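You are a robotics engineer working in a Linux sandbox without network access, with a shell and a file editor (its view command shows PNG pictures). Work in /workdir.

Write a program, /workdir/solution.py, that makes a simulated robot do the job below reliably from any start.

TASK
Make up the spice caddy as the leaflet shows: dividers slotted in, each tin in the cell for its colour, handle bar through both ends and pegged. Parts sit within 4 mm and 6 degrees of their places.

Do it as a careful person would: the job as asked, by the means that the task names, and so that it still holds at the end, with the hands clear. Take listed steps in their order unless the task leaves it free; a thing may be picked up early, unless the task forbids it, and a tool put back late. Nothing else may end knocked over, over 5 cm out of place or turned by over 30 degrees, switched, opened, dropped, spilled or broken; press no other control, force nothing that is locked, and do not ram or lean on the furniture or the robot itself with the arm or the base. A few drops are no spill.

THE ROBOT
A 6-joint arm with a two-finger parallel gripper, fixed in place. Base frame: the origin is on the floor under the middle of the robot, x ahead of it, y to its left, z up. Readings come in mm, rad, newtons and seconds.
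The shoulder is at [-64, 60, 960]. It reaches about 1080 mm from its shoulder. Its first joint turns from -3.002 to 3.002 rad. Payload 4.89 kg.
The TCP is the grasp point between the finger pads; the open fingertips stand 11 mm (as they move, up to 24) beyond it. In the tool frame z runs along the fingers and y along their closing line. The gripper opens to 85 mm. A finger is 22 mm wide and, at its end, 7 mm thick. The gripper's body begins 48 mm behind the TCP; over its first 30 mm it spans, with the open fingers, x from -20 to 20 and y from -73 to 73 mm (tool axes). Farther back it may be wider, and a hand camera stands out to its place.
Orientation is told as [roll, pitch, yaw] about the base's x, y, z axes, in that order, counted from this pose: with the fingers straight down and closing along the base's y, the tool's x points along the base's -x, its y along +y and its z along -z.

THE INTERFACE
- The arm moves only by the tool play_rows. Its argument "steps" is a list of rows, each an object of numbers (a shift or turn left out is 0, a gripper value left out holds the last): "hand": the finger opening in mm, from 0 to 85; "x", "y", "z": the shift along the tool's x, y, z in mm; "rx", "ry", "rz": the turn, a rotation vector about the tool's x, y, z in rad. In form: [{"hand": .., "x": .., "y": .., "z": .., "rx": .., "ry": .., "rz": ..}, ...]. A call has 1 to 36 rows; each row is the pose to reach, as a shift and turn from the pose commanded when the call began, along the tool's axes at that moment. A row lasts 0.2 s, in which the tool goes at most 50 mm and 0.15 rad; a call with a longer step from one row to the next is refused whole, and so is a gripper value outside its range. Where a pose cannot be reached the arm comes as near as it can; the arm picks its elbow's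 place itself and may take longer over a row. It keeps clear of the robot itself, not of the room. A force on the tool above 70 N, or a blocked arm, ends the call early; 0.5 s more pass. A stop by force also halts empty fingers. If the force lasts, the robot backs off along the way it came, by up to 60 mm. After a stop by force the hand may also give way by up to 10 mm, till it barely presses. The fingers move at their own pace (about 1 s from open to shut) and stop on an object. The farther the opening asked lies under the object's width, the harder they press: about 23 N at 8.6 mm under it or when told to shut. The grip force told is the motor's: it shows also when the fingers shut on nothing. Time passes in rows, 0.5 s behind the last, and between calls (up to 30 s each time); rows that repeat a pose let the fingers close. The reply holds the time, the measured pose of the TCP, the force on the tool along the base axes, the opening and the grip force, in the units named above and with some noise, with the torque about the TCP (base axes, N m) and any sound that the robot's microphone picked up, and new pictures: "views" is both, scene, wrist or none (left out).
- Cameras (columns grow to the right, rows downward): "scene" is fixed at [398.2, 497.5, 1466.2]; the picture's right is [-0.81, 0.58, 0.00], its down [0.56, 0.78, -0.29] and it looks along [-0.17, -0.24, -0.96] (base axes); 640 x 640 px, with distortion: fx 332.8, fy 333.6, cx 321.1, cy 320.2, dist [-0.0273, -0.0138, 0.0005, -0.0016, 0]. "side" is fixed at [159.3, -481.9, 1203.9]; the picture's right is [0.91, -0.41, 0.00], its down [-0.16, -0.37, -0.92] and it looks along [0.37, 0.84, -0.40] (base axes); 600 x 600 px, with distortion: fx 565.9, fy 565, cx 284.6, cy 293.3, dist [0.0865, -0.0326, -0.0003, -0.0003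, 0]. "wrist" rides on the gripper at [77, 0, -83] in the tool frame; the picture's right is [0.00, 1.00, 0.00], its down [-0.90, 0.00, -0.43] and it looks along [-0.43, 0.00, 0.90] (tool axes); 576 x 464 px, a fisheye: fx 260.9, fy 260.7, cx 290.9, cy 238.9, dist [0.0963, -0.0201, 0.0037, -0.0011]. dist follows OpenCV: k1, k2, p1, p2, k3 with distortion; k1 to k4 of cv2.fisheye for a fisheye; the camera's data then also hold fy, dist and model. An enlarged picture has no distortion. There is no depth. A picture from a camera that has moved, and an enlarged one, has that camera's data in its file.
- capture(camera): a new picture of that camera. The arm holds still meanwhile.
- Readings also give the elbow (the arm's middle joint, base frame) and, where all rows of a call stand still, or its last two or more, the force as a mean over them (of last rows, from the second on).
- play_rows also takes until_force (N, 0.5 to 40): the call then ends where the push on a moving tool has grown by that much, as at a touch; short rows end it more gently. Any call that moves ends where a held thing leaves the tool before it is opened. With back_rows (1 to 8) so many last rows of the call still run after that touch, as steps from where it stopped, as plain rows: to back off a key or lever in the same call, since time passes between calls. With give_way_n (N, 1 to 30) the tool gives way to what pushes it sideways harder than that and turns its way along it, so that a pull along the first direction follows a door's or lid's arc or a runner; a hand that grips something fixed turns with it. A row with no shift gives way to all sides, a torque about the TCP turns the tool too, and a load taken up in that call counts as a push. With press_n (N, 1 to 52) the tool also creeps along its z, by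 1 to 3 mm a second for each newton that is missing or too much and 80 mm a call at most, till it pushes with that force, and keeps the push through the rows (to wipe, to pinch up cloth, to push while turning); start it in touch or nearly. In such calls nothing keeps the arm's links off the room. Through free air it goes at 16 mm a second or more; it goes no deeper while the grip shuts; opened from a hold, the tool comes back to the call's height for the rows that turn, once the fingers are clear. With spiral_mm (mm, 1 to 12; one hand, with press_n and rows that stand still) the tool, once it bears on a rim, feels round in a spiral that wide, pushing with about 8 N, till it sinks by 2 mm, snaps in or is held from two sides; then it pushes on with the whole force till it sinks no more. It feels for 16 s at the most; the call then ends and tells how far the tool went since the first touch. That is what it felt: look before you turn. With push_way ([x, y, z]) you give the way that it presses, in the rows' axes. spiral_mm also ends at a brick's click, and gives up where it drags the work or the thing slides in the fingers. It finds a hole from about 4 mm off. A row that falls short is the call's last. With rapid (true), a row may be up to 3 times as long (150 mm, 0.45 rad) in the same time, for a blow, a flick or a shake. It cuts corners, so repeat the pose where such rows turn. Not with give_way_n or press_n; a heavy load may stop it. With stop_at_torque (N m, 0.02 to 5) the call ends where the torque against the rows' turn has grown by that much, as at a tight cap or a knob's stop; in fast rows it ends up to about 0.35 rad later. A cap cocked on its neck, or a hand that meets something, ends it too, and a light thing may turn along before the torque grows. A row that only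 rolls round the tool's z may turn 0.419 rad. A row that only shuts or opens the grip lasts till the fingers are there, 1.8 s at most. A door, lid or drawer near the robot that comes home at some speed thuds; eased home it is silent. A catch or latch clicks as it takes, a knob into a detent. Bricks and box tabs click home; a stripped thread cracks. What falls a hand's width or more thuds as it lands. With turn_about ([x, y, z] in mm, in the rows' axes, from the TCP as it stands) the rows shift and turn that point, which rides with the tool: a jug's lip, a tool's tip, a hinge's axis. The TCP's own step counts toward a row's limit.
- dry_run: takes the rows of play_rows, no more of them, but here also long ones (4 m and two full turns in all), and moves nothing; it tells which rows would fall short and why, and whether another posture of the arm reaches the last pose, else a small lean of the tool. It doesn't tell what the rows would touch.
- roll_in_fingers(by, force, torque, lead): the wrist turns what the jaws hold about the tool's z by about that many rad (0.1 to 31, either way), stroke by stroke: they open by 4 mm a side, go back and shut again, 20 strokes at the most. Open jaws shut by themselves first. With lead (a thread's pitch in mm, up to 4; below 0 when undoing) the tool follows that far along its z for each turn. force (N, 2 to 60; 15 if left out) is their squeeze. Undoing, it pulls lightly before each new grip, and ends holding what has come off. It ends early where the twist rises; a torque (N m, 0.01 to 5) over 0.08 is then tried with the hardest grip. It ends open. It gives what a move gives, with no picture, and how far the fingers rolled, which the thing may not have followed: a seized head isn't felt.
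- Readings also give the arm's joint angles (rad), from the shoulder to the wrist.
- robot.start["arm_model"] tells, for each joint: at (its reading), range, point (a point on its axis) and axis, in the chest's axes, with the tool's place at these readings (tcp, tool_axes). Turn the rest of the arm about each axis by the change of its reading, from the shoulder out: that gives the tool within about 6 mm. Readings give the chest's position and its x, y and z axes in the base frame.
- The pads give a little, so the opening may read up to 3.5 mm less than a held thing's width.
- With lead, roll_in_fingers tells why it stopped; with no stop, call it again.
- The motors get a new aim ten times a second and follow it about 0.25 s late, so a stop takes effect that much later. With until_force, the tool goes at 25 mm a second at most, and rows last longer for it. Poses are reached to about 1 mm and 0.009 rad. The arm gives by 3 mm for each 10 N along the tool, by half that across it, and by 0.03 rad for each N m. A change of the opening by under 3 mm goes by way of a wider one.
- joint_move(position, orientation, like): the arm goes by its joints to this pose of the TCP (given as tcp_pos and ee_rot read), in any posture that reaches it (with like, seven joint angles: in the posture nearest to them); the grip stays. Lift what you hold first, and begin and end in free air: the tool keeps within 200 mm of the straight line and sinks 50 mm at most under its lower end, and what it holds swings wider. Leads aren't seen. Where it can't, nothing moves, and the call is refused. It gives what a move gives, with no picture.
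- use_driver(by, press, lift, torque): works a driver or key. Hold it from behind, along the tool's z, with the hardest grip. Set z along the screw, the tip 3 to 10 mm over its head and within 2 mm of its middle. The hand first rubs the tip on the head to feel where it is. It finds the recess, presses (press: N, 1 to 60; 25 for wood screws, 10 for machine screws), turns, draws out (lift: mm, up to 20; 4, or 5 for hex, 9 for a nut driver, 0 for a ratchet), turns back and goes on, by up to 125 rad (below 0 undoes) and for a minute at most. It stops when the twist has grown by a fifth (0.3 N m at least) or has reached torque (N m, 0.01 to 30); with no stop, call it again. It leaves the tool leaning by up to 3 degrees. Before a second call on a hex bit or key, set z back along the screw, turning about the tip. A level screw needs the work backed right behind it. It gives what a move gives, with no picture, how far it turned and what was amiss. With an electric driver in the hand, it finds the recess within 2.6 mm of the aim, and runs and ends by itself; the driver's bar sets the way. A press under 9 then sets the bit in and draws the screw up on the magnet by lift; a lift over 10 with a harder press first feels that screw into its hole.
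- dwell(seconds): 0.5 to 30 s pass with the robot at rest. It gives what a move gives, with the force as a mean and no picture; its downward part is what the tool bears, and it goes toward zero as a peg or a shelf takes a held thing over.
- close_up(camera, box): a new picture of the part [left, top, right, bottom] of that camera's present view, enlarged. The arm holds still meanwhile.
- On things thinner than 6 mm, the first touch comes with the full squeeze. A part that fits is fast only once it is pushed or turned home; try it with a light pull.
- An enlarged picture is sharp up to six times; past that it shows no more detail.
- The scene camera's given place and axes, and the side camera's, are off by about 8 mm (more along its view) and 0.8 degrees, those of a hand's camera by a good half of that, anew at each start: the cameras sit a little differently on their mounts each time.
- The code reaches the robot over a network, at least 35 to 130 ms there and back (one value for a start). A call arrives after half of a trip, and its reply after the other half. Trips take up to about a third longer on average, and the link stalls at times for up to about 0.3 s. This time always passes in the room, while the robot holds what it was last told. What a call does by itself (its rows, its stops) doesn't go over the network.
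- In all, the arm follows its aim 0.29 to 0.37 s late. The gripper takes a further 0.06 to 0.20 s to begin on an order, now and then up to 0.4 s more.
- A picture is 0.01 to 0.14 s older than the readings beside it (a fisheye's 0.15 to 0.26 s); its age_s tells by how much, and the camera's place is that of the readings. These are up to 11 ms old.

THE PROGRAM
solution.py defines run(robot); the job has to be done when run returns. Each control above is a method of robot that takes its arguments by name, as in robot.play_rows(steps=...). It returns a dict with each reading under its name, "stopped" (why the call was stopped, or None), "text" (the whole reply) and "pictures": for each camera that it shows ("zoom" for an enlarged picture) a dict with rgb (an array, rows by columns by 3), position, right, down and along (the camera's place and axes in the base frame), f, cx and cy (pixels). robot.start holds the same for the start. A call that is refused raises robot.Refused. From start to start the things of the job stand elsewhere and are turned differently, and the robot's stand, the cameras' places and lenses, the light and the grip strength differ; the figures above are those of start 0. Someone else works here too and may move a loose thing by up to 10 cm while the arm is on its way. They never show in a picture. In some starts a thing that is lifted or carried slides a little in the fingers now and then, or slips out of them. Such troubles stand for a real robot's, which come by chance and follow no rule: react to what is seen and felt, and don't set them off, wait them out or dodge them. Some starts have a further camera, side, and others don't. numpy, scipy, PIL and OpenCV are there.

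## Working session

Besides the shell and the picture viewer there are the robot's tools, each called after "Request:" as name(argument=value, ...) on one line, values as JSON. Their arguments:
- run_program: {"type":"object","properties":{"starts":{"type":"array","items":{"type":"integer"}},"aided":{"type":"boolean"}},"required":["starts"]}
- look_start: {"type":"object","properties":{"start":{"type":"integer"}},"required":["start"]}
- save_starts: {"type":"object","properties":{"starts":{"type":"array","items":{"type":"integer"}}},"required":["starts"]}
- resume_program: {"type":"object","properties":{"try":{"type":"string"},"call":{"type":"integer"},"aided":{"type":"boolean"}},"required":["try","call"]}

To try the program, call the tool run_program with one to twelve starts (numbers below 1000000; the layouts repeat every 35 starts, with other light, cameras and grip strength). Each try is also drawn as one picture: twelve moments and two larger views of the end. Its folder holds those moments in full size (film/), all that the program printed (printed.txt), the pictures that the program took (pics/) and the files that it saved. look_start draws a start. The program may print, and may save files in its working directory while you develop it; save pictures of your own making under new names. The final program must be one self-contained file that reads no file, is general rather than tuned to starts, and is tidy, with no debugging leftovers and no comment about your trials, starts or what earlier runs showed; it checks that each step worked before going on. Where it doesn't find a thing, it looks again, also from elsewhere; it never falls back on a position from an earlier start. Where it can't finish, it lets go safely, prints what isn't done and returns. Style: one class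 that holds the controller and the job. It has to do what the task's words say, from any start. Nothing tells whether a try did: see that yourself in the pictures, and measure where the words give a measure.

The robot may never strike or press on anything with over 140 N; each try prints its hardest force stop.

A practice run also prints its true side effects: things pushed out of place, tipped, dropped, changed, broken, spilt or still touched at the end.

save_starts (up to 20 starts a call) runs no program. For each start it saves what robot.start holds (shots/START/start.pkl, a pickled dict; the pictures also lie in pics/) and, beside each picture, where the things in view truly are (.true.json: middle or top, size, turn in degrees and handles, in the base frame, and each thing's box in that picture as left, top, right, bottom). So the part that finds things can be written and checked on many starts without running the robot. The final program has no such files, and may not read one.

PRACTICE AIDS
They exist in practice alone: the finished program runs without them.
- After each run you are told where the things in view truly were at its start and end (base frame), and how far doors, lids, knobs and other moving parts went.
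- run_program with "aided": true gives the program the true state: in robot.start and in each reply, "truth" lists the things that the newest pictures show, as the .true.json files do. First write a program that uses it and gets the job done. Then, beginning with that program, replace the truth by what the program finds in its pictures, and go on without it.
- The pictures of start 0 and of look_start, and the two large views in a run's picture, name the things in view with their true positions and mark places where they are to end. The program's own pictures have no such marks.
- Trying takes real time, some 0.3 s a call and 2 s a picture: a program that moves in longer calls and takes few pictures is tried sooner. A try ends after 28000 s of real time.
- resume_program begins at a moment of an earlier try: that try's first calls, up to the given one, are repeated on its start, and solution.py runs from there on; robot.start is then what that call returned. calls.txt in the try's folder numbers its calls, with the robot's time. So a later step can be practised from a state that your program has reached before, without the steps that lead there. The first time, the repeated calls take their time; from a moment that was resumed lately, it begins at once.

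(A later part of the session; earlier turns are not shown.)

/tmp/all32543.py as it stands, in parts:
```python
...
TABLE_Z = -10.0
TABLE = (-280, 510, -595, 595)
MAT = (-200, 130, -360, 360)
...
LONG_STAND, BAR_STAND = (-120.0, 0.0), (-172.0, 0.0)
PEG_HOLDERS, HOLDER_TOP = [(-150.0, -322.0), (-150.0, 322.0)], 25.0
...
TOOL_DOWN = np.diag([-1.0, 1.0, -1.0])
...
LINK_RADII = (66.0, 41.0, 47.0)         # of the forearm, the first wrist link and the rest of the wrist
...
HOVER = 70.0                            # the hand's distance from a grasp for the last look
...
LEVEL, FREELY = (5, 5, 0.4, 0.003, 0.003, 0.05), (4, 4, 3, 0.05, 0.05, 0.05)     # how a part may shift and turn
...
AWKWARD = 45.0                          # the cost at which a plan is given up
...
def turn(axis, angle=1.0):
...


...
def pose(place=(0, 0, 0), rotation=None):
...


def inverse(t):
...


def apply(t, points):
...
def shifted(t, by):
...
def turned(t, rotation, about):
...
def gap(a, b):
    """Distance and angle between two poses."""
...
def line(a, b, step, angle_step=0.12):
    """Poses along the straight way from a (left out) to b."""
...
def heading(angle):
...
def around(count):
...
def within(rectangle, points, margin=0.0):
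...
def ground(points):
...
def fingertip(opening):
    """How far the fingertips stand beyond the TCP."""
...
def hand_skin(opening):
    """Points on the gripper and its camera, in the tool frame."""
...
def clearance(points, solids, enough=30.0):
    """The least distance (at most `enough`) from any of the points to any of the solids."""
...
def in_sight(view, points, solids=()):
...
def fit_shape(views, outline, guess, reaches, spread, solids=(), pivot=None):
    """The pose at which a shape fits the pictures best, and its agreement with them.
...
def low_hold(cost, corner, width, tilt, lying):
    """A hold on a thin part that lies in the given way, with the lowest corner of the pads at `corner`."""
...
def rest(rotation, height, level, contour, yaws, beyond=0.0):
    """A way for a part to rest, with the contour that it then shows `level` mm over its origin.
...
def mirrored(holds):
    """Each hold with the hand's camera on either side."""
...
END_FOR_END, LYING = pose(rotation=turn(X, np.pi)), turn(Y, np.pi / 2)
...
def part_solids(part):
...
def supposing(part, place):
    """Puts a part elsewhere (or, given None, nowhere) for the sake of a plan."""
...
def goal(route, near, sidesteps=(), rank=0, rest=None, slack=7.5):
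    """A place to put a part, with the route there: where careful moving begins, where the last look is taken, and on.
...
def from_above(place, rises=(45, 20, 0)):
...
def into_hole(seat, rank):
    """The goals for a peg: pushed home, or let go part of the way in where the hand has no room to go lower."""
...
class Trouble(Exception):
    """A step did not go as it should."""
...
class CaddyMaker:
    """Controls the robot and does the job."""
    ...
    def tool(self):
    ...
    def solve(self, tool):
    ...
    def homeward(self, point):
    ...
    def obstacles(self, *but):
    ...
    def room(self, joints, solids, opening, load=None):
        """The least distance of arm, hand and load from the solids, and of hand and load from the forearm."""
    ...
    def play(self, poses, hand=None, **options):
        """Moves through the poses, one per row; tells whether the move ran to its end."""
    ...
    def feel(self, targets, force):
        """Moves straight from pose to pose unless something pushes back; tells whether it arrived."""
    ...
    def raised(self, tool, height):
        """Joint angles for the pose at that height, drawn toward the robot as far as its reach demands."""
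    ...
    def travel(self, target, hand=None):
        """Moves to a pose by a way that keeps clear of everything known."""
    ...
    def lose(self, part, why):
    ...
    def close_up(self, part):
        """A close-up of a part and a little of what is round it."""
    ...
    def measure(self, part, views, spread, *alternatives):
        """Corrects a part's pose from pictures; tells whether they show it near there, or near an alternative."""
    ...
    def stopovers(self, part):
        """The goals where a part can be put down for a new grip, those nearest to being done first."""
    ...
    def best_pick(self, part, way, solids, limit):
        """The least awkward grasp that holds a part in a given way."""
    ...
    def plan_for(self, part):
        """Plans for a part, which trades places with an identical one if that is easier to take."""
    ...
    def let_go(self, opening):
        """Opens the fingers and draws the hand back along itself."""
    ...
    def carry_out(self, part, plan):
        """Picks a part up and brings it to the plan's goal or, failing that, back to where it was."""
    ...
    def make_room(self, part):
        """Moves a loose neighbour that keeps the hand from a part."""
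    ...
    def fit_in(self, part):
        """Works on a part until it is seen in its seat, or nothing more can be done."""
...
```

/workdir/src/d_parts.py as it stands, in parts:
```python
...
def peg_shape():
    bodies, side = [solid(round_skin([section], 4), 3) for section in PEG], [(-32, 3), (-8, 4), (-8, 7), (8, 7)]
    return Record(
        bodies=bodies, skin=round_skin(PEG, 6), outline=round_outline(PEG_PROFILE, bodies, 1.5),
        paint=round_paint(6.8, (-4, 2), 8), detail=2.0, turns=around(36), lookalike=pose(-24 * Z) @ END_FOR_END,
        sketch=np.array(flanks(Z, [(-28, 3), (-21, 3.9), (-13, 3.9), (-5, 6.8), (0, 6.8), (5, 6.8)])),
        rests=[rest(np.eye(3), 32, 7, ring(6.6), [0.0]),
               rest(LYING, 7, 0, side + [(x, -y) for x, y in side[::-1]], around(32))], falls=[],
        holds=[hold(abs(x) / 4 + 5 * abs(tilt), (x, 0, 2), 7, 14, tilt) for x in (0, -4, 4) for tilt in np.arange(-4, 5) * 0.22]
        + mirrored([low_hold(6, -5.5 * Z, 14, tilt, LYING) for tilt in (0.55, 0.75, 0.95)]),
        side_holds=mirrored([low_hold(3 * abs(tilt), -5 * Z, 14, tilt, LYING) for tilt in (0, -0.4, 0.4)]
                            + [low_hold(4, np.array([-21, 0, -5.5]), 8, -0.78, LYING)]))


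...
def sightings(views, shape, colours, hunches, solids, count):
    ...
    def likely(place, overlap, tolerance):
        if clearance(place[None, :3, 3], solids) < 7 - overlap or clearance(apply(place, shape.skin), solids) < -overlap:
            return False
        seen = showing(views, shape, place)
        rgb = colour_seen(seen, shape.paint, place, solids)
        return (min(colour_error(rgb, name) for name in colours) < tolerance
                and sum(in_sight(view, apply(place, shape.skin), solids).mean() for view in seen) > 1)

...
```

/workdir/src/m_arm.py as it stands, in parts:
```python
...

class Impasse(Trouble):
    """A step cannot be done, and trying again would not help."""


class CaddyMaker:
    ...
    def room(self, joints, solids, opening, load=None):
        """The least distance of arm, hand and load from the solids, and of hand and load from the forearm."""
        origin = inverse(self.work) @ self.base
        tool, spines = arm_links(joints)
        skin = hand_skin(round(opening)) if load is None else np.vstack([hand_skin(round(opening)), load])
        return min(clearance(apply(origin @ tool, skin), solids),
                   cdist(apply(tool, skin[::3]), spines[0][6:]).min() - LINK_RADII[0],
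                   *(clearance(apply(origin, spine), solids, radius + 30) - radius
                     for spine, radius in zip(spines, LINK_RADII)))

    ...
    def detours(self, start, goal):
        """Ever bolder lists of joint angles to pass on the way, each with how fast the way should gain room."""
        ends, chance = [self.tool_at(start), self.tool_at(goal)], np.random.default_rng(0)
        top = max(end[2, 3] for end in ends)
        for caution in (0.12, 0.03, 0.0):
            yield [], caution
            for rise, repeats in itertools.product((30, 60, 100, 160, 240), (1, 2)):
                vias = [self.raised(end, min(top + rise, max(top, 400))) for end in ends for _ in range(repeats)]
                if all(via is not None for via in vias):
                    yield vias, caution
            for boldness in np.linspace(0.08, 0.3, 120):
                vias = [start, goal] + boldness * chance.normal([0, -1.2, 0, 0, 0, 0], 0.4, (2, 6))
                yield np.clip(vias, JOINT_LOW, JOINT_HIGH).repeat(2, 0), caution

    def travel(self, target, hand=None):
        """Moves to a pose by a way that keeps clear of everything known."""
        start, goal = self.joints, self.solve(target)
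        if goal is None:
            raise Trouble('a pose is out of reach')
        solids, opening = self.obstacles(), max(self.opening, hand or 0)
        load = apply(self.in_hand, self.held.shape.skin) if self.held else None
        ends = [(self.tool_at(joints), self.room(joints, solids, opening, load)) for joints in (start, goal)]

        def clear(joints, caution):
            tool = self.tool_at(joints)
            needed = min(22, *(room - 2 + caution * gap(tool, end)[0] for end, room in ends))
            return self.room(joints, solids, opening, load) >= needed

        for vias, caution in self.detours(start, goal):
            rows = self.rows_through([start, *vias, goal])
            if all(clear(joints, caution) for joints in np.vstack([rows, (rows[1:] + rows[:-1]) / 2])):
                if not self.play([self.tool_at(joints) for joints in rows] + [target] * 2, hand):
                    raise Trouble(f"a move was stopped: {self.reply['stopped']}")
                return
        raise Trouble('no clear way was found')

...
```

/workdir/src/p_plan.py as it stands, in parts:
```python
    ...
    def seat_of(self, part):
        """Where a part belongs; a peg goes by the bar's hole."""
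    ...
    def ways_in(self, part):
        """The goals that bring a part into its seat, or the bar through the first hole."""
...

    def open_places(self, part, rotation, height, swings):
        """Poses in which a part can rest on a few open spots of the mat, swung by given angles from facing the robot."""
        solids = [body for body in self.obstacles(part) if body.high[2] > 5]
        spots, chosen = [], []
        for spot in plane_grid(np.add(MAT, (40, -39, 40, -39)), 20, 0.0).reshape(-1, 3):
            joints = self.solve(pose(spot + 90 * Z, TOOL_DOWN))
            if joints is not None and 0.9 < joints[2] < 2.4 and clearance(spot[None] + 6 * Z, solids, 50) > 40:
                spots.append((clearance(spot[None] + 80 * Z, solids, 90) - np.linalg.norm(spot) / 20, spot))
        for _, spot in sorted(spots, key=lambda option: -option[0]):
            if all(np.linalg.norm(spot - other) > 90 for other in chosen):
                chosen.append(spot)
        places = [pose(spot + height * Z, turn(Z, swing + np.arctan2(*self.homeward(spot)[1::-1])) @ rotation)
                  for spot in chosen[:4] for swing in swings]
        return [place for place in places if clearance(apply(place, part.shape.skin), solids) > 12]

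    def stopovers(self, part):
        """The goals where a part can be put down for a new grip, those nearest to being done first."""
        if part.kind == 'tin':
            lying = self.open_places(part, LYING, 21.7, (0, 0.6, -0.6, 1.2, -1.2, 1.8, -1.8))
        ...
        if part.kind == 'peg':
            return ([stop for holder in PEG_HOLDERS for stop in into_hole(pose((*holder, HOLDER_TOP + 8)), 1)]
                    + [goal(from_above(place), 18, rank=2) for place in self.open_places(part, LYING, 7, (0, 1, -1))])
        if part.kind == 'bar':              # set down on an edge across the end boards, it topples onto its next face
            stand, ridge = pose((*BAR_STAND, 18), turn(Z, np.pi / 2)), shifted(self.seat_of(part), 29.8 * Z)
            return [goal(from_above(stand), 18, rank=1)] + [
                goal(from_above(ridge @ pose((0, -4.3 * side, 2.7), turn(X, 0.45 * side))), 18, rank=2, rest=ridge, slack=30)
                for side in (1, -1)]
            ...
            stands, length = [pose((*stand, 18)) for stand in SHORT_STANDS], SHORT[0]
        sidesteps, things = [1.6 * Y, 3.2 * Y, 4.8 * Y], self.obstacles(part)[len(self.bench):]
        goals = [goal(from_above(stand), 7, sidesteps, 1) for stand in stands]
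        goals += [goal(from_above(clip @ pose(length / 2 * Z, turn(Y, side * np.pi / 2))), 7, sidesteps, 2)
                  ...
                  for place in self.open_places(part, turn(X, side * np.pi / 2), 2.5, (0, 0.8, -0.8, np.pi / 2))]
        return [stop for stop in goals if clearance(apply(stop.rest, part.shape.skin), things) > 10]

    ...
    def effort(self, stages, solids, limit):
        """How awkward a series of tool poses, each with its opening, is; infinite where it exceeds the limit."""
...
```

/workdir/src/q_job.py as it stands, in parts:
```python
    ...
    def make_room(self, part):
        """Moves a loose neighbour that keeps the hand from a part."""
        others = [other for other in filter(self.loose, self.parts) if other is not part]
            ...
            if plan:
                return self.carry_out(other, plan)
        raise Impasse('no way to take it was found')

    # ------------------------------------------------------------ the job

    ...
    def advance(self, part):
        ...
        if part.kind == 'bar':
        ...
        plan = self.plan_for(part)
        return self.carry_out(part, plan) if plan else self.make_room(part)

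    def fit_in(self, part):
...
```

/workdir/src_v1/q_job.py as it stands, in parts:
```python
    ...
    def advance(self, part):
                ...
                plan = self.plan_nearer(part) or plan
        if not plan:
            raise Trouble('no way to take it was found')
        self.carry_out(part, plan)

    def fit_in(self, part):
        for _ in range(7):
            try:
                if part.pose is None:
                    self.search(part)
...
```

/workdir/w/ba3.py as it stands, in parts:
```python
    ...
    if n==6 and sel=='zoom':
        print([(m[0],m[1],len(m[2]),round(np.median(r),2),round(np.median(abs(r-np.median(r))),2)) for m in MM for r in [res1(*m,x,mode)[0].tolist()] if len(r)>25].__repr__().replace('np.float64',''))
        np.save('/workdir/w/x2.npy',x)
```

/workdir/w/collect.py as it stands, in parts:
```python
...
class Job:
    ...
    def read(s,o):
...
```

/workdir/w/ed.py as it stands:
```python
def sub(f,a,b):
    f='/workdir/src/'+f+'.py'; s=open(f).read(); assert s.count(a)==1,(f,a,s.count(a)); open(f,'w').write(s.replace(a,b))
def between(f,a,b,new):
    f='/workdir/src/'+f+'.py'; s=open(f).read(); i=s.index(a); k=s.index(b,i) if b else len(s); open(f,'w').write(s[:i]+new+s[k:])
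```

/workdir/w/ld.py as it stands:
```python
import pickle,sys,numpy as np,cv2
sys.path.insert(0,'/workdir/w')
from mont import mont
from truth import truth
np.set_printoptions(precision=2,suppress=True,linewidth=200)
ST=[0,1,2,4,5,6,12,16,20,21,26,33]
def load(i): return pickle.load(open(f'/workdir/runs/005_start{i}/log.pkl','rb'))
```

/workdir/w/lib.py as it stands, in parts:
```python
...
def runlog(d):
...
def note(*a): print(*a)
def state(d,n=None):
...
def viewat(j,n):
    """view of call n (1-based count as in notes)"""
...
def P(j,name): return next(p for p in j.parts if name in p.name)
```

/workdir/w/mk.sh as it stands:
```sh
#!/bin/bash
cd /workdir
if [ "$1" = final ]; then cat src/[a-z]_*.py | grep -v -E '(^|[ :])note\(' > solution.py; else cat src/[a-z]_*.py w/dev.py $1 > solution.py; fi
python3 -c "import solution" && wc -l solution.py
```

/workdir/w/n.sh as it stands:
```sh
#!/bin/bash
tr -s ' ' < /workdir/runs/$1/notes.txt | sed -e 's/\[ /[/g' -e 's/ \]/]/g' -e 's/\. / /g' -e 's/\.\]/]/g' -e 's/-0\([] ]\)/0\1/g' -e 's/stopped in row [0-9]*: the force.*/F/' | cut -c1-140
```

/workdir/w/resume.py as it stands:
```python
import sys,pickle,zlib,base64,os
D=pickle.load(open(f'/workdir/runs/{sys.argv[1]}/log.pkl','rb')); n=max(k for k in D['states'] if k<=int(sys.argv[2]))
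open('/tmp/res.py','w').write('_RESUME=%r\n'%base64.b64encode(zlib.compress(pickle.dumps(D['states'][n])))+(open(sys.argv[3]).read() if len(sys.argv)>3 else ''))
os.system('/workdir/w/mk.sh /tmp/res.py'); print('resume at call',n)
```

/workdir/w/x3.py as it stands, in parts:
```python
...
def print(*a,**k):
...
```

```bash
cd /workdir/w; cat > e.py <<'E'
from ed import *
sub('m_arm',"cdist(apply(tool, skin[::3]), spines[0][6:]).min() - LINK_RADII[0],","cdist(apply(tool, skin), spines[0][7::2]).min() - LINK_RADII[0] - 8,")
sub('m_arm','''class Impasse(''','''class Blocked(Trouble):
    """The arm could not get to a pose."""


class Impasse(''')
sub('m_arm',"raise Trouble('a pose is out","raise Blocked('a pose is out")
sub('m_arm',"""raise Trouble(f"a move was stopped: {self.reply['stopped']}")""","raise Blocked('a move was cut short')")
sub('m_arm',"raise Trouble('no clear way","raise Blocked('no clear way")
sub('m_arm',"""            for rise, repeats in itertools.product((30, 60, 100, 160, 240), (1, 2)):
                vias = [self.raised(end, min(top + rise, max(top, 400))) for end in ends for _ in range(repeats)]
""","""            for tools, rise, repeats in itertools.product((ends, plumb), (30, 60, 100, 160, 240), (1, 2)):
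                vias = [self.raised(tool, min(top + rise, max(top, 400))) for tool in tools for _ in range(repeats)]
""")
sub('m_arm',"""        top = max(end[2, 3] for end in ends)
""","""        top = max(end[2, 3] for end in ends)
        plumb = [ends[0], *(turned(end, turn(np.cross(Z, end[:3, 2])), end[:3, 3]) for end in ends), ends[1]]
""")
sub('q_job',"""        return self.carry_out(part, plan) if plan else self.make_room(part)
""","""        if not plan:
            part, plan = self.make_room(part)
        try:
            self.carry_out(part, plan)
        except Blocked:
            self.misses.append(plan.pick.tool)
            raise
""")
sub('q_job',"return self.carry_out(other, plan)","return other, plan")
sub('q_job','"""Moves a loose neighbour that keeps the hand from a part."""','"""A loose neighbour that keeps the hand from a part, with a plan to move it aside."""')
E
python3 e.py; pgrep -f t45; cat t45.out; cat > t47.py <<'E'
from lib import *
import sys
np.set_printoptions(precision=2)
j=state(sys.argv[1],int(sys.argv[2])); p=P(j,sys.argv[3]); print(p.pose[:3,3],p.pose[:3,2],apply(inverse(j.work),j.base[:3,3])); S=j.obstacles(p)
print('leaflet',j.bench[-1].low,j.bench[-1].high)
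for w in p.shape.holds+p.shape.side_holds:
    best=None
    for a in p.shape.turns:
        t=p.pose@pose(rotation=turn(Z,a))@w.tool; q=j.solve(t) if t[2,2]<-.25 else None
        if q is None: continue
        r=[(round(min(j.room(q,[s],o) for o in (w.width,w.width+8)),1),k) for k,s in enumerate(S)]
        if best is None or min(r)>best[0]: best=(min(r),t)
    if best and best[0][0]>-3: print(round(w.cost,1),round(w.width),best[0],S[best[0][1]].low,best[1][:3,2],j.best_pick(p,w,S,45).cost)
E
python3 t47.py 034_start125 451 "left peg" | sed 's/np.float64//g' | head -30
```

```text
32457
32460
32461
[163.   232.24  -2.8 ] [ 0.88 -0.48  0.02] [-666.74  -36.79  211.62]
leaflet [ 155.02 -211.49   -6.96] [361.92 210.39 258.72]
0 14 ((-0.6), 29) [ 155.02 -211.49   -6.96] [-0.07 -0.16 -0.98] 45
1.2 14 ((-1.7), 29) [ 155.02 -211.49   -6.96] [ 0.2  -0.47 -0.86] 45
1.2 14 ((-1.7), 29) [ 155.02 -211.49   -6.96] [ 0.2  -0.47 -0.86] 45
```

```bash
cd /workdir/w; cat t45.out; top -bn1 | sed -n 7,10p; cat > t48.py <<'E'
from lib import *
j=state('034_start125',299); p=P(j,'left peg'); S=part_solids(p); o=P(j,'orange'); print(o.pose[:3,3],o.pose[:3,2])
for n in range(299,309):
    name,kw,r=j.D['log'][n]
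    if 'joint angles' in r:
        j.reply=r; print(n+1,len(kw['steps']),j.tool[:3,3],j.tool[:3,2],j.opening,round(j.room(j.joints,S,j.opening),1),str(r['stopped'])[:60],[l for l in r['text'].split('\n') if 'sound' in l or 'thud' in l])
for n in range(52,313):
    if j.D['log'][n-1][2]['pictures']:
        v=viewat(j,n)
        if in_sight(v,apply(p.pose,p.shape.skin),j.obstacles(p)).mean()>.8: print(n,round(fit_shape([v],p.shape.outline,p.pose,[3,2,1],LEVEL)[1],2),end='; ')
E
python3 t48.py
```

```text
024_start73 []
024_start74 []
  PID USER      PR  NI    VIRT    RES    SHR S  %CPU  %MEM     TIME+ COMMAND
32460 agent     20   0  597116 179784  24540 R  99.2   4.4   1:14.03 python3.13
32461 agent     20   0  608112 190724  24544 R  99.2   4.7   1:15.88 python3.13
    1 root      10 -10   66100  14012  10180 S   0.0   0.3   2:05.66 process_a+
[-52.  416.   12.1] [0. 1. 0.]
300 28 [-46.8 483.   83.3] [-0.  -0.5 -0.9] 60.7 30.0 None []
302 11 [-48.5 449.7  20.6] [-0.  -0.5 -0.9] 60.7 30.0 None []
303 2 [-48.5 449.7  20.8] [-0.  -0.5 -0.9] 43.4 30.0 None []
304 5 [-48.8 448.7  59.7] [-0.  -0.5 -0.9] 43.4 30.0 None []
305 36 [131.1 185.2 224.3] [ 0.2 -0.1 -1. ] 32.3 30.0 stopped in row 19: the held thing left the tool; the command ['heard: thud']
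306 2 [131.  186.2 224.3] [ 0.2 -0.1 -1. ] 51.5 30.0 None []
307 8 [116.4 197.1 292. ] [ 0.2 -0.1 -1. ] 51.5 30.0 None []
308 7 [ 84.8 208.7 327.3] [ 0.1 -0.1 -1. ] 51.5 30.0 None []
60 0.86; 63 0.88; 75 0.79; 114 0.78; 116 0.86; 118 0.83; 141 0.74; 143 0.82; 145 0.84; 159 0.75; 162 0.78; 174 0.8; 177 0.83; 189 0.88; 192 0.84; 204 0.87; 207 0.85; 233 0.43; 235 0.4; 239 0.88; 276 0.21; 309 0.34; 311 0.31; 
```

```bash
cd /workdir/w; for i in $(seq 56); do pgrep -f t45.py >/dev/null || break; sleep 10; done; cat t45.out | tr '\n' ' '
```

```text
024_start73 [] 024_start74 [] 024_start78 [] 024_start79 [] 024_start81 [] 024_start83 [] 024_start84 [] 024_start85 [] 024_start87 [] 024_start88 [] 031_start81 [] 031_start87 [] 031_start90 [] 031_start93 [] 031_start97 [('handle bar', array([-230.2,   11. ,   -1.3]), array([-231.5,   34.4,   -1.3]))] 034_start105 [('handle bar', array([-220.3,  -11.1,   -1.5]), None)] 034_start106 [] 034_start110 [] 034_start116 [] 034_start122 [] 034_start127 [] 034_start125 [] 
```

```bash
cd /workdir/w; while pgrep -f "python3 t45.py 024" | grep -qv $$; do sleep 5; [ $(wc -l < t45.out) -ge 23 ] && break; done; cat t45.out | grep -v "\[\]"; wc -l t45.out; timeout 500 python3 t20.py
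```

```text
031_start97 [('handle bar', array([-230.2,   11. ,   -1.3]), array([-231.5,   34.4,   -1.3]))]
034_start105 [('handle bar', array([-220.3,  -11.1,   -1.5]), None)]
22 t45.out
0 16s walnut 15/r0; | 1 19s yellow 18/r1; | 2 20s | 3 23s pink 15/r0; | 4 39s yellow 22/r1; teal-LY 28/r2; teal-LY 28/r2; | 5 46s green-LY 29/r2; blue-LY 18/r2; | 6 13s | 7 9s | 8 6s | 9 11s | 10 17s | 11 15s | 12 22s | 13 10s | 14 13s pink-LY 15/r2; pink-LY 14/r1; | 15 14s | 16 22s yellow-LY 16/r2; | 17 13s | 18 20s | 19 9s | 20 11s | 21 13s green-LY 16/r2; | 22 26s | 23 10s | 24 21s | 25 12s | 26 15s | 27 12s | 28 8s | 29 9s | 30 18s | 31 16s | 32 15s | 33 17s | 34 18s
```

```bash
cd /workdir/w; cat > t49.py <<'E'
from lib import *
def show(t,a): print(t,a and (round(a.cost),a.goal.rank,a.goal.rest[:3,3]))
j=state('031_start87',165); p=P(j,'long'); print(p.pose[:3,3],p.pose[:3,2],p.pose[:3,0])
show('as is',j.plan_for(p))
with supposing(j.bar,None): show('no bar',j.plan_for(p))
print([(g.rank,g.rest[:3,3].round().tolist()) for g in j.stopovers(p) if g.rank!=2])
for x in (-145,-95):
  for s in (1,-1):
    with supposing(p,pose((x,0,2.5),turn(Z,np.pi/2)@turn(X,s*np.pi/2))): show(('flat',x,s),j.plan_for(p))
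print([(b.low,b.high) for b in j.bench if abs(b.low[1])<170 and b.low[0]>-200 and b.low[1]>0])
j=state('031_start81',141); p=[p for p in j.parts if 'short' in p.name and not p.done and p.pose[2,2]<.9][0]; print(p.pose[:3,3],p.pose[:3,2],p.pose[:3,0],[(q.name,q.pose[:3,3]) for q in j.parts if q.pose is not None and gap(q.pose,p.pose)[0]<130 and q is not p])
E
python3 t49.py | sed 's/array//g'
```

```text
[-140.3    0.1   10.6] [-0.9 -0.  -0.5] [ 0. -1. -0.]
as is None
no bar (16, 2, ([-166.5, -268. ,  146.5]))
[(1, [-120.0, 0.0, 18.0])]
('flat', -145, 1) None
('flat', -145, -1) None
('flat', -95, 1) None
('flat', -95, -1) None
[(([-131.5,   82. ,    0. ]), ([-123.2,   94. ,   12. ])), (([-116.8,   82. ,    0. ]), ([-108.5,   94. ,   12. ])), (([-188.,  103.,    0.]), ([-156.,  117.,   10.]))]
[-181.5 -129.8    7.9] [0.9 0.  0.4] [-0.  1. -0.] [('white tin', ([-231.3, -169.1,   29.7]))]
```

```bash
cd /workdir/w; cat > e.py <<'E'
from ed import *
sub('p_plan',"""            stand, ridge = pose((*BAR_STAND, 18), turn(Z, np.pi / 2)), shifted(self.seat_of(part), 29.8 * Z)
            return [goal(from_above(stand), 18, rank=1)] + [
""","""            ridge = shifted(self.seat_of(part), 29.8 * Z)
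            places = [pose(spot, turn(Z, np.pi / 2)) for spot in ((*BAR_STAND, 18), (MAT[0] - 45, 0, TABLE_Z + 8))]
            return [goal(from_above(place), 18, rank=1) for place in places if self.vacant(part, place)] + [
""")
sub('p_plan',"""        sidesteps, things = [1.6 * Y, 3.2 * Y, 4.8 * Y], self.obstacles(part)[len(self.bench):]
""","""        sidesteps = [1.6 * Y, 3.2 * Y, 4.8 * Y]
""")
sub('p_plan',"if clearance(apply(stop.rest, part.shape.skin), things) > 10]","if self.vacant(part, stop.rest)]")
sub('p_plan','''    def open_places(''','''    def vacant(self, part, place):
        return clearance(apply(place, part.shape.skin), self.obstacles(part)[len(self.bench):]) > 10

    def open_places(''')
sub('p_plan',"""            return ([stop for holder in PEG_HOLDERS for stop in into_hole(pose((*holder, HOLDER_TOP + 8)), 1)]
""","""            holders = [pose((*holder, HOLDER_TOP + 8)) for holder in PEG_HOLDERS]
            return ([stop for holder in holders if self.vacant(part, holder) for stop in into_hole(holder, 1)]
""")
sub('d_parts',"""        if clearance(place[None, :3, 3], solids) < 7 - overlap or clearance(apply(place, shape.skin), solids) < -overlap:
            return False
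""","""        middle = place[:3, 3]
        if not within(TABLE, middle) or middle[2] < TABLE_Z or clearance(middle[None], solids) < 7 - overlap:
            return False
        if clearance(apply(place, shape.skin), solids) < -overlap:
            return False
""")
s=open('/workdir/src/p_plan.py').read()
s+='''
    def plan_push(self, part):
        """Tool poses between which the shut fingers push a part to where it has more room, or None."""
        solids, skin = self.obstacles(part), apply(part.pose, part.shape.skin)
        middle, bottom = skin.mean(0), skin[:, 2].min()
        walls = [body for body in solids if body.high[2] > max(middle[2], 12)]
        cramp, options = clearance(skin, walls), []
        for way, length in itertools.product(map(heading, around(16)), (30, 55)):
            rooms = [clearance(skin + step * way, walls, 60) for step in np.arange(5, length + 1, 5)]
            end = middle + length * way
            if min(rooms) > min(cramp, 3) - 0.5 and within(TABLE, end, 45) and ground(skin + length * way).max() < bottom + 5:
                for cost, start in self.ways_to_push(part, way, length, solids):
                    gain = rooms[-1] + length * (way @ self.homeward(middle)) * (middle[0] > 0) / 3
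                    options.append(Record(cost=cost - gain / 4, start=start, shift=length * way, beyond=9 * way))
        options.sort(key=lambda option: option.cost)
        for option in options[:8]:
            with supposing(part, shifted(part.pose, option.shift)):
                if self.plan(part, self.ways_in(part) + self.stopovers(part)):
                    return option
        return options[0] if options else None

    def ways_to_push(self, part, way, length, solids):
        """The least awkward pose, if there is one, for the shut fingers just behind a part that they are to push."""
        skin, best = apply(part.pose, part.shape.skin), []
        middle, tips = skin.mean(0), hand_skin(0)[hand_skin(0)[:, 2] > fingertip(0) - 1]
        for lean, yaw in itertools.product([0 * X, *(0.5 * heading(a) for a in around(6))], around(4)):
            rotation = turn(lean) @ turn(Z, yaw + np.arctan2(way[1], way[0])) @ TOOL_DOWN
            foot = np.r_[(tips @ rotation.T).mean(0)[:2], (tips @ rotation.T)[:, 2].min()]
            start = pose([*middle[:2], skin[:, 2].min() + 2.5] - foot, rotation)
            while min(clearance(apply(start, hand_skin(0) - back * Z), part_solids(part)) for back in (0, 15, 30)) < 6:
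                start = shifted(start, -3 * way)
            tools = [start @ pose(-back * Z) for back in (0, 25, HOVER)] + line(start, shifted(start, (length + 9) * way), 15)
            cost = self.effort([(tool, 0) for tool in tools + [tools[-1] @ pose(-HOVER * Z)]], solids, best[0][0] if best else AWKWARD)
            if np.isfinite(cost):
                best = [(cost, start)]
        return best
'''
open('/workdir/src/p_plan.py','w').write(s)
sub('q_job',"""        raise Impasse('no way to take it was found')
""",'''        return part, None

    def push_clear(self, part):
        """Pushes a part that cannot be grasped toward open ground."""
        push = self.plan_push(part)
        if not push:
            raise Impasse('no way to take it was found')
        note('push', part.name, push.shift, push.start[:3, 2])
        self.travel(push.start @ pose(-HOVER * Z), 0)
        if self.measure(part, [self.close_up(part)], LEVEL) and self.feel([push.start], 3):
            self.feel([shifted(push.start, push.shift + push.beyond)], 5)
            self.let_go(0)
        elif gap(self.tool, push.start)[0] < HOVER - 10:
            self.let_go(0)
        raise self.lose(part, 'it had to be pushed clear')
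''')
sub('q_job',"""            part, plan = self.make_room(part)
""","""            part, plan = self.make_room(part)
        if not plan:
            return self.push_clear(part)
""")
E
python3 e.py; cat > t50.py <<'E'
from lib import *
for d,n,name in (('034_start125',451,'left peg'),('031_start90',9999,'left peg'),('031_start90',9999,'right peg'),('031_start81',141,None),('031_start87',165,'long')):
    j=state(d,n); p=P(j,name) if name else [p for p in j.parts if 'short' in p.name and not p.done and p.pose[2,2]<.9][0]
    p.done=False; t=time.time(); a=j.plan_for(p); o,b=j.make_room(p); c=j.plan_push(p)
    print(d,p.pose[:3,3],p.pose[:3,2],a and a.cost,o.name,b and b.goal.rest[:3,3],c and (round(c.cost),c.shift,c.start[:3,3],c.start[:3,2]),round(time.time()-t))
    if c:
        with supposing(p,shifted(p.pose,c.shift)): a=j.plan_for(p); print('   then',a and a.cost)
E
python3 t50.py | sed 's/array//g'
```

```text
034_start125 [163.  232.2  -2.8] [ 0.9 -0.5  0. ] None left peg None None 2
031_start90 [ -81.4 -111.2    6. ] [-0.1 -1.   0. ] None left peg None None 5
031_start90 [209.5 274.7  -3.3] [0. 1. 0.] None right peg None None 6
031_start81 [-181.5 -129.8    7.9] [0.9 0.  0.4] None short divider 4 None (5, ([ 11.5, -27.7,   0. ]), ([-214.8,  -61. ,   26.9]), ([ 0. ,  0.5, -0.9])) 17
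   then None
031_start87 [-140.3    0.1   10.6] [-0.9 -0.  -0.5] None long divider None (2, ([ -0., -30.,   0.]), ([-140.3,  168.1,   26.5]), ([ 0.,  0., -1.])) 21
   then None
```

```bash
cd /workdir/w; sed -n 143,152p ../src/a_geom.py; sed -n 254,267p ../src/a_geom.py; sed -n 283,302p ../src/a_geom.py; cat > t51.py <<'E'
from lib import *
for d,n,name in (('034_start125',451,'left peg'),('031_start90',9999,'left peg'),('031_start90',9999,'right peg')):
    j=state(d,n); p=P(j,name); S=j.obstacles(p)
    print([(k,round(c)) for k,a in enumerate(around(16)) for c,_ in j.ways_to_push(p,heading(a),30,S)])
E
python3 t51.py
```

```text
def within(rectangle, points, margin=0.0):
    x, y = np.asarray(points)[..., 0], np.asarray(points)[..., 1]
    return ((x > rectangle[0] + margin) & (x < rectangle[1] - margin)
            & (y > rectangle[2] + margin) & (y < rectangle[3] - margin))


def ground(points):
    return np.where(within(MAT, points), 0.0, TABLE_Z)


def clearance(points, solids, enough=30.0):
    """The least distance (at most `enough`) from any of the points to any of the solids."""
    least, low, high = enough, points.min(0), points.max(0)
    for body in solids:
        if max((body.low - high).max(), (low - body.high).max()) - body.margin >= least:
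            continue
        outside = np.maximum(np.maximum(body.low - points, points - body.high), 0)
        outside = np.sqrt(np.einsum('ij,ij->i', outside, outside))
        near = outside <= max(least + body.margin, 0)
        if near.any():
            depth = (body.planes[:, :3] @ points[near].T + body.planes[:, 3:]).max(0)
            least = min(least, np.where(depth > 0, np.maximum(depth, outside[near]), depth).min() - body.margin)
    return least

def caddy_solids():
    result = [block((-69.2, -END_OUT, -30), (69.2, END_OUT, FLOOR_Z))]
    for s in (1, -1):
        result.append(block((s * 57.5, -END_IN, 0), (s * 69.2, END_IN, RIM_Z)))
        result.append(solid([(x, s * y, z) for x, z in END_OUTLINE for y in (END_IN, END_OUT)]))
    return result


def bench_solids():
    """The table and the wall behind it, and the mat with its stands."""
    result = [block((TABLE[0], TABLE[2], -700), (TABLE[1], 1500, TABLE_Z), -2),
              block((MAT[0], MAT[2], -100), (MAT[1], MAT[3], 0), -2),
              block((TABLE[1] - 70, -1500, 100), (TABLE[1] + 100, 1500, 1500))]
    for clip in CLIPS:
        result += moved([block((-6, side * 3.2, 0), (6, side * 11.5, 12)) for side in (1, -1)], clip)
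    result += [block((-188, y - 7, 0), (-156, y + 7, 10)) for y in (-110, 110)]
    result += [solid(round_skin([(0, HOLDER_TOP, 13)], 9) + [x, y, 0]) for x, y in PEG_HOLDERS]
    return result


[(10, 6), (11, 5), (12, 4)]
[(3, 9)]
[]
```

```bash
cd /workdir/w; cat > t52.py <<'E'
from lib import *
import sys
from multiprocessing import Pool
kind=sys.argv[1]; N=int(sys.argv[2])
ds=['024_start%d'%i for i in (74,78,79,83,84,85,88)]+['034_start%d'%i for i in (106,116,122,125,127,128)]
def one(k):
    rng=np.random.default_rng(k); d=ds[k%len(ds)]; S=runlog(d)['states']
    ns=[n for n,s in S.items() if next((p['kind'] for p in s['parts'] if not p['done']),None)==kind and all(p['pose'] is not None for p in s['parts'])]
    j=state(d,rng.choice(ns)); p=next(p for p in j.parts if not p.done); So=j.obstacles(p)
    r={'peg':p.shape.rests[-1],'tin':p.shape.rests[-1],'bar':p.shape.rests[0]}.get(kind) or p.shape.falls[0]
    while 1:
        s=rng.random(); c=p.pose[:3,3]*s+(1-s)*p.seat[:3,3]+rng.normal(0,60,3); c[2]=ground(c)+r.height
        q=pose(c,turn(Z,rng.random()*6.3)@r.rotation)
        if within(TABLE,c,10) and clearance(apply(q,p.shape.skin),So)>.5: break
    p.pose=q; a=j.plan(p,j.ways_in(p)+j.stopovers(p))
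    if a: return 'ok'
    if j.make_room(p)[1]: return 'room'
    print(k,d[-3:],c[:2].round(),(q[:2,2] if kind in('peg','tin') else q[:2,0]),end='; ',flush=True); return 'no'
R=Pool(2).map(one,range(N),1); print({x:R.count(x) for x in set(R)})
E
timeout 280 python3 t52.py peg 100; cat > e.py <<'E'
from ed import *
sub('d_parts',"""        side_holds=mirrored([low_hold(3 * abs(tilt), -5 * Z, 14, tilt, LYING) for tilt in (0, -0.4, 0.4)]
                            + [low_hold(4, np.array([-21, 0, -5.5]), 8, -0.78, LYING)]))
""","""        side_holds=mirrored([low_hold(3 * abs(tilt) + extra, -depth * Z, 14, tilt, LYING)
                             for tilt in (0, -0.4, 0.4, -0.8, 0.8) for depth, extra in ((5, 0), (2.5 + 4 * abs(tilt), 10))]
                            + [low_hold(4, np.array([-21, 0, -5.5]), 8, -0.78, LYING)]
                            + [low_hold(10, np.array([0, -12, -5.5]), 39.5, tilt, turn(Z, np.pi / 2) @ LYING)
                               for tilt in (0, 0.5)]))
""")
E
python3 e.py;  timeout 280 python3 t52.py peg 100
```

```text
2 t79 [ 32. 190.] [-0.9 -0.4]; 19 t88 [-181.  380.] [ 0.9 -0.4]; 20 106 [-121.   69.] [-1.   0.2]; 29 t83 [ -6. 193.] [1.  0.1]; 33 106 [-76. 211.] [0. 1.]; 36 125 [ -49. -186.] [-1.  -0.1]; 38 128 [ -21. -178.] [1.  0.2]; 39 t74 [ 82. 117.] [ 0.1 -1. ]; 42 t83 [  -6. -172.] [ 1.  -0.1]; 46 106 [-28. 207.] [0.9 0.5]; 50 127 [-40. 201.] [-0.6 -0.8]; 53 t78 [139. 250.] [-0.5 -0.9]; 56 t84 [ 108. -121.] [0.1 1. ]; 63 127 [ -30. -182.] [ 1.  -0.1]; 67 t79 [-28. 220.] [-0.2 -1. ]; 68 t83 [ 82. 192.] [-0.3 -0.9]; 70 t85 [-34. 179.] [1.  0.1]; 71 t88 [-184.  251.] [ 0.4 -0.9]; 72 106 [-24. 184.] [-0.9 -0.4]; 81 t83 [ -68. -168.] [-1. -0.]; 85 106 [-148.  236.] [0.3 1. ]; 93 t79 [ 29. 215.] [0.9 0.3]; 97 t88 [-125. -259.] [-0.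 -1.]; {'no': 23, 'ok': 77}
20 106 [-121.   69.] [-1.   0.2]; 29 t83 [ -6. 193.] [1.  0.1]; 33 106 [-76. 211.] [0. 1.]; 36 125 [ -49. -186.] [-1.  -0.1]; 38 128 [ -21. -178.] [1.  0.2]; 42 t83 [  -6. -172.] [ 1.  -0.1]; 46 106 [-28. 207.] [0.9 0.5]; 53 t78 [139. 250.] [-0.5 -0.9]; 68 t83 [ 82. 192.] [-0.3 -0.9]; 70 t85 [-34. 179.] [1.  0.1]; 72 106 [-24. 184.] [-0.9 -0.4]; 81 t83 [ -68. -168.] [-1. -0.]; {'no': 12, 'ok': 88}
```

```bash
cd /workdir/w; cat > e.py <<'E'
from ed import *
between('p_plan',"    def plan_push(",None,'''    def plan_drag(self, part):
        """Where to set the shut fingers on a lying part and how to draw it to where it has more room, or None."""
        solids, skin = self.obstacles(part), apply(part.pose, part.shape.skin)
        walls, bottom = [body for body in solids if body.high[2] > 5], skin[:, 2].min()
        top = next(point for point in part.pose[:3, 3] + np.outer(np.arange(0, 200, 0.5), Z)
                   if clearance(point[None], part_solids(part)) + part.shape.bodies[0].margin > 0)
        touches = []
        for yaw, axis, lean in itertools.product(around(12), (X, Y), (0, 0.35, -0.35, 0.7, -0.7, 1, -1)):
            rotation = turn(Z, yaw) @ turn(axis, lean) @ TOOL_DOWN
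            tool = pose(top, rotation) @ pose(np.sign(rotation[2].round(3)) * [11, 7, fingertip(0)])
            touches.append((self.effort([(tool @ pose(-back * Z), 0) for back in (0, 25, HOVER)], solids, AWKWARD), tool))
        touches, options = sorted(touches, key=lambda touch: touch[0])[:6], []
        for way, length in itertools.product(map(heading, around(16)), (30, 60)):
            rooms = [clearance(skin + step * way, walls, 60) for step in np.arange(0, length + 1, 5)]
            if (min(rooms) > min(rooms[0], 3) - 0.5 and within(TABLE, top + length * way, 40)
                    and ground(skin + length * way).max() < bottom + 5):
                for _, tool in touches:
                    path = line(tool, shifted(tool, length * way), 15)
                    cost = self.effort([(step, 0) for step in (tool, *path, path[-1] @ pose(-HOVER * Z))], solids, AWKWARD)
                    gain = rooms[-1] + length * (way @ self.homeward(top)) * (top[0] > 0) / 3
                    if np.isfinite(cost):
                        options.append(Record(cost=cost - gain / 3, tool=tool, shift=length * way))
        options.sort(key=lambda option: option.cost)
        for shift in list(dict.fromkeys(tuple(option.shift) for option in options))[:8]:
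            with supposing(part, shifted(part.pose, shift)):
                if self.plan(part, self.ways_in(part) + self.stopovers(part)):
                    return next(option for option in options if tuple(option.shift) == shift)
        return options[0] if options else None
''')
between('q_job',"    def push_clear(","    # ------------------------------------------------------------ the job",'''    def drag_clear(self, part):
        """Sets the shut fingers on a lying part that cannot be grasped, and draws it toward open ground."""
        drag = (part.kind == 'bar' or abs(part.pose[2, 2]) < 0.8) and self.plan_drag(part)
        if not drag:
            raise Impasse('no way to take it was found')
        note('drag', part.name, drag.shift, drag.tool[:3, 2])
        self.travel(drag.tool @ pose(-HOVER * Z), 0)
        planned = part.pose
        if self.measure(part, [self.close_up(part)], LEVEL):
            tool = shifted(drag.tool, (part.pose - planned)[:3, 3])
            if not self.feel([shifted(tool, 3 * Z), shifted(tool, -4 * Z)], 3) and gap(self.tool, tool)[0] < 6:
                self.play(line(self.commanded, shifted(self.commanded, drag.shift), 4),
                          press_n=3, push_way=(-tool[2, :3]).tolist(), give_way_n=6)
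                note('dragged', (self.tool - tool)[:3, 3], self.force)
            self.play([shifted(self.commanded, 4 * Z)])
            self.let_go(0)
        raise self.lose(part, 'it had to be drawn clear')

''')
sub('q_job','self.push_clear(part)','self.drag_clear(part)')
E
python3 e.py; python3 - <<'E'
s=open('t52.py').read()
s=s.replace("    print(k,d[-3:]","""    for i in range(2):
        g=j.plan_drag(p)
        if not g: break
        p.pose=shifted(p.pose,g.shift)
        if j.plan(p,j.ways_in(p)+j.stopovers(p)): return 'drag%d'%i
    print(k,d[-3:],bool(g)""")
open('t52.py','w').write(s)
E
timeout 280 python3 t52.py peg 100;  timeout 290 python3 t52.py "short divider" 60
```

```text
68 t83 False [ 82. 192.] [-0.3 -0.9]; 81 t83 False [ -68. -168.] [-1. -0.]; {'ok': 88, 'no': 2, 'drag0': 10}
11 127 False [-198. -223.] [-0. -1.]; 20 106 True [-29. 205.] [-0.9 -0.5]; 41 t79 True [-88.  89.] [-0.  1.]; 54 t79 False [-144. -221.] [-0.3  1. ]; {'room': 2, 'drag0': 5, 'no': 4, 'ok': 47, 'drag1': 2}
```

```bash
cd /workdir/w; cat > x4.py <<'E'
_pf=CaddyMaker.plan_for; _K=[0]
def _plan_for(self,part):
    _K[0]+=1
    return None if _K[0] in (2,3,4) else _pf(self,part)
CaddyMaker.plan_for=_plan_for
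def _make_up(self):
    self.fit_in(next(p for p in self.parts if not p.done))
CaddyMaker.make_up=_make_up
E
python3 resume.py 034_start125 451 x4.py
```

```text
1946 solution.py
resume at call 451
```

Request:
resume_program(try="034_start125", call=451, aided=true)

```text
start 125: the program ran to its end; ended at 1204 s after 86 calls; force stops 0; side effects: none; picture: runs/035_start125/film.png
truly, at the start (base frame, mm): short divider middle [624.0, -197.0, 768.0], turned -45.0 degrees; short divider middle [656.0, -164.0, 768.0], turned -45.0 degrees; short divider middle [310.0, -511.0, 768.0], turned -45.0 degrees; short divider middle [277.0, -543.0, 768.0], turned -45.0 degrees; long divider middle [474.0, -361.0, 768.0], turned -135.0 degrees; black spice tin middle [877.0, -300.0, 790.0], turned 166.0 degrees; green spice tin middle [507.0, -754.0, 780.0], turned -167.0 degrees; pink spice tin middle [815.0, -257.0, 790.0], turned -3.0 degrees; white spice tin middle [197.0, -544.0, 790.0], turned 32.0 degrees; blue spice tin middle [140.0, -578.0, 780.0], turned 141.0 degrees; red spice tin middle [260.0, -730.0, 780.0], turned -131.0 degrees; yellow spice tin middle [684.0, -78.0, 790.0], turned 123.0 degrees; purple spice tin middle [453.0, -665.0, 790.0], turned 59.0 degrees; orange spice tin middle [816.0, -115.0, 761.0], turned -48.0 degrees; teal spice tin middle [866.0, -189.0, 780.0], turned -64.0 degrees; handle bar middle [407.0, -278.0, 754.0], turned 56.0 degrees
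truly, at the end (base frame, mm): short divider middle [578.0, -425.0, 786.0], turned -45.0 degrees; short divider middle [620.0, -383.0, 786.0], turned -45.0 degrees; short divider middle [538.0, -465.0, 786.0], turned -45.0 degrees; short divider middle [497.0, -507.0, 786.0], turned 135.0 degrees; long divider middle [558.0, -445.0, 786.0], turned -135.0 degrees; black spice tin middle [662.0, -385.0, 808.0], turned 69.0 degrees; green spice tin middle [621.0, -425.0, 808.0], turned 115.0 degrees; pink spice tin middle [580.0, -467.0, 808.0], turned -70.0 degrees; white spice tin middle [538.0, -508.0, 808.0], turned 31.0 degrees; blue spice tin middle [497.0, -549.0, 808.0], turned 82.0 degrees; red spice tin middle [620.0, -341.0, 808.0], turned -29.0 degrees; yellow spice tin middle [579.0, -383.0, 808.0], turned 147.0 degrees; purple spice tin middle [537.0, -424.0, 808.0], turned 35.0 degrees; orange spice tin middle [496.0, -466.0, 808.0], turned 77.0 degrees; teal spice tin middle [455.0, -506.0, 808.0], turned -148.0 degrees; handle bar middle [557.0, -446.0, 889.0], turned 45.0 degrees
left peg: it had to be drawn clear
left peg: it had to be drawn clear
left peg: it had to be drawn clear
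left peg: it had to be drawn clear
The caddy is made up.
calls 86 real 151 cpu 35
```

```bash
cd /workdir; w/n.sh 035_start125 | grep -v "in hand\|loose\| tin \|caddy" | cut -c1-130
```

```text
[0] drag left peg [0 60 0] [0 0 -1]
[2] measure left peg [-0.2 -0.1 0.1] [0.1 0.1 24.8] 0.86 1
[4] dragged [0 59.4 -7.8] [0.4 0 0]
[7] lose left peg it had to be drawn clear
[7] TROUBLE left peg it had to be drawn clear
[7] search left peg [162.8 232.2 -2.7]
[13] found left peg [159.3 247.3 -3] [0.9 -0.5 0] 0.85 0.12 1
[13] drag left peg [11.5 27.7 0] [0 0 -1]
[15] measure left peg [0.2 -0.2 0.1] [0 0.1 9.3] 0.86 1
[17] dragged [11.2 27.7 -1.5] [0.8 -0.9 -0.2]
[20] lose left peg it had to be drawn clear
[20] TROUBLE left peg it had to be drawn clear
[20] search left peg [159.4 247.1 -2.9]
[26] found left peg [163.3 256.5 -2.9] [0.9 -0.5 0] 0.87 0.1 1
[26] drag left peg [0 30 0] [0 0 -1]
[28] measure left peg [0.4 -0.2 0.1] [-0.1 -0.2 9.5] 0.9 1
[30] dragged [0.7 30.4 -1.5] [-0.8 -0.7 -0.5]
[33] lose left peg it had to be drawn clear
[33] TROUBLE left peg it had to be drawn clear
[33] search left peg [163.7 256.3 -2.8]
[39] found left peg [162.7 266.3 -3.2] [0.9 -0.4 0] 0.85 0.1 1
[39] drag left peg [0 30 0] [0 0 -1]
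[41] measure left peg [0 -0.1 0.1] [0.1 0.1 6.9] 0.91 1
[43] dragged [-1.5 29.9 -1.2] [-0.5 0.1 0.5]
[46] lose left peg it had to be drawn clear
[46] TROUBLE left peg it had to be drawn clear
[46] search left peg [162.7 266.2 -3.1]
[52] found left peg [161.8 276.8 -2.8] [0.9 -0.4 0] 0.87 0.12 1
[52] plan left peg 22.4 hold [-19.3 0 0 0 -1570.8 0] 30 to 2 [-160 0 7]
[54] measure left peg [0 -0.5 0.1] [0.1 0.4 8.6] 0.88 1
[56] grasp left peg [0.5 -0.1 -0.4 -2.5 -2.4 2.1] 13.6 [0 0.6 0.2]
[60] guide [0.4 -0.4 0.1 -0.6 -0.8 2.3] [0.6 0.1 -0.5] True
[62] guide [-0.6 0.2 0.5 -0.9 -0.9 2] [0.6 -0.4 0.7] False
[65] measure left peg [-0.5 -0.6 0.1] [-0.2 2.5 -0.9] 0.89 1
[65] plan left peg 19.1 hold [-21 0 3.3 0 -1020.8 0] 30 to 0 [-0.8 170.9 156.4]
[67] measure left peg [0.1 -0.2 0] [0 0 1.3] 0.9 1
[69] grasp left peg [-0.3 0.3 0.6 -4.5 0.9 -2.4] 13.7 [0.4 0.6 0.1]
[73] measure handle bar [0.1 0 0.1] [0 0 -2.3] 0.88 1
[74] guide [0.6 0.5 0 4 -1.2 -1.5] [0.4 -0.4 0.6] True
[76] measure handle bar [-0.2 -0.5 0.1] [0 0 -0.5] 0.6 1
[77] guide [0 -0.2 8.6 3.2 -1.8 -3] [0.9 0.6 -0.3] False
[78] guide [0 0 8.2 3.2 -1.8 -3] [1.4 -0.8 -0.2] False
[85] measure left peg [0.4 -1.4 -0.8] [-8.2 11.7 -0.2] 0.85 3
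[85] seated? left peg [0.1 -1.5 -0.8] [0.7 0.5]
```

```bash
cd /workdir/w; cat > e.py <<'E'
from ed import *
sub('p_plan',"""                    gain = rooms[-1] + length * (way @ self.homeward(top)) * (top[0] > 0) / 3
""","""                    gain = rooms[-1] + length * (way @ self.homeward(top)) * (top[0] > 0) / 3
                    gain += 15 * abs(way @ part.pose[:3, 2])        # crosswise, a round part soon rolls from under the tips
""")
E
python3 e.py; ./mk.sh
```

```text
1938 solution.py
```

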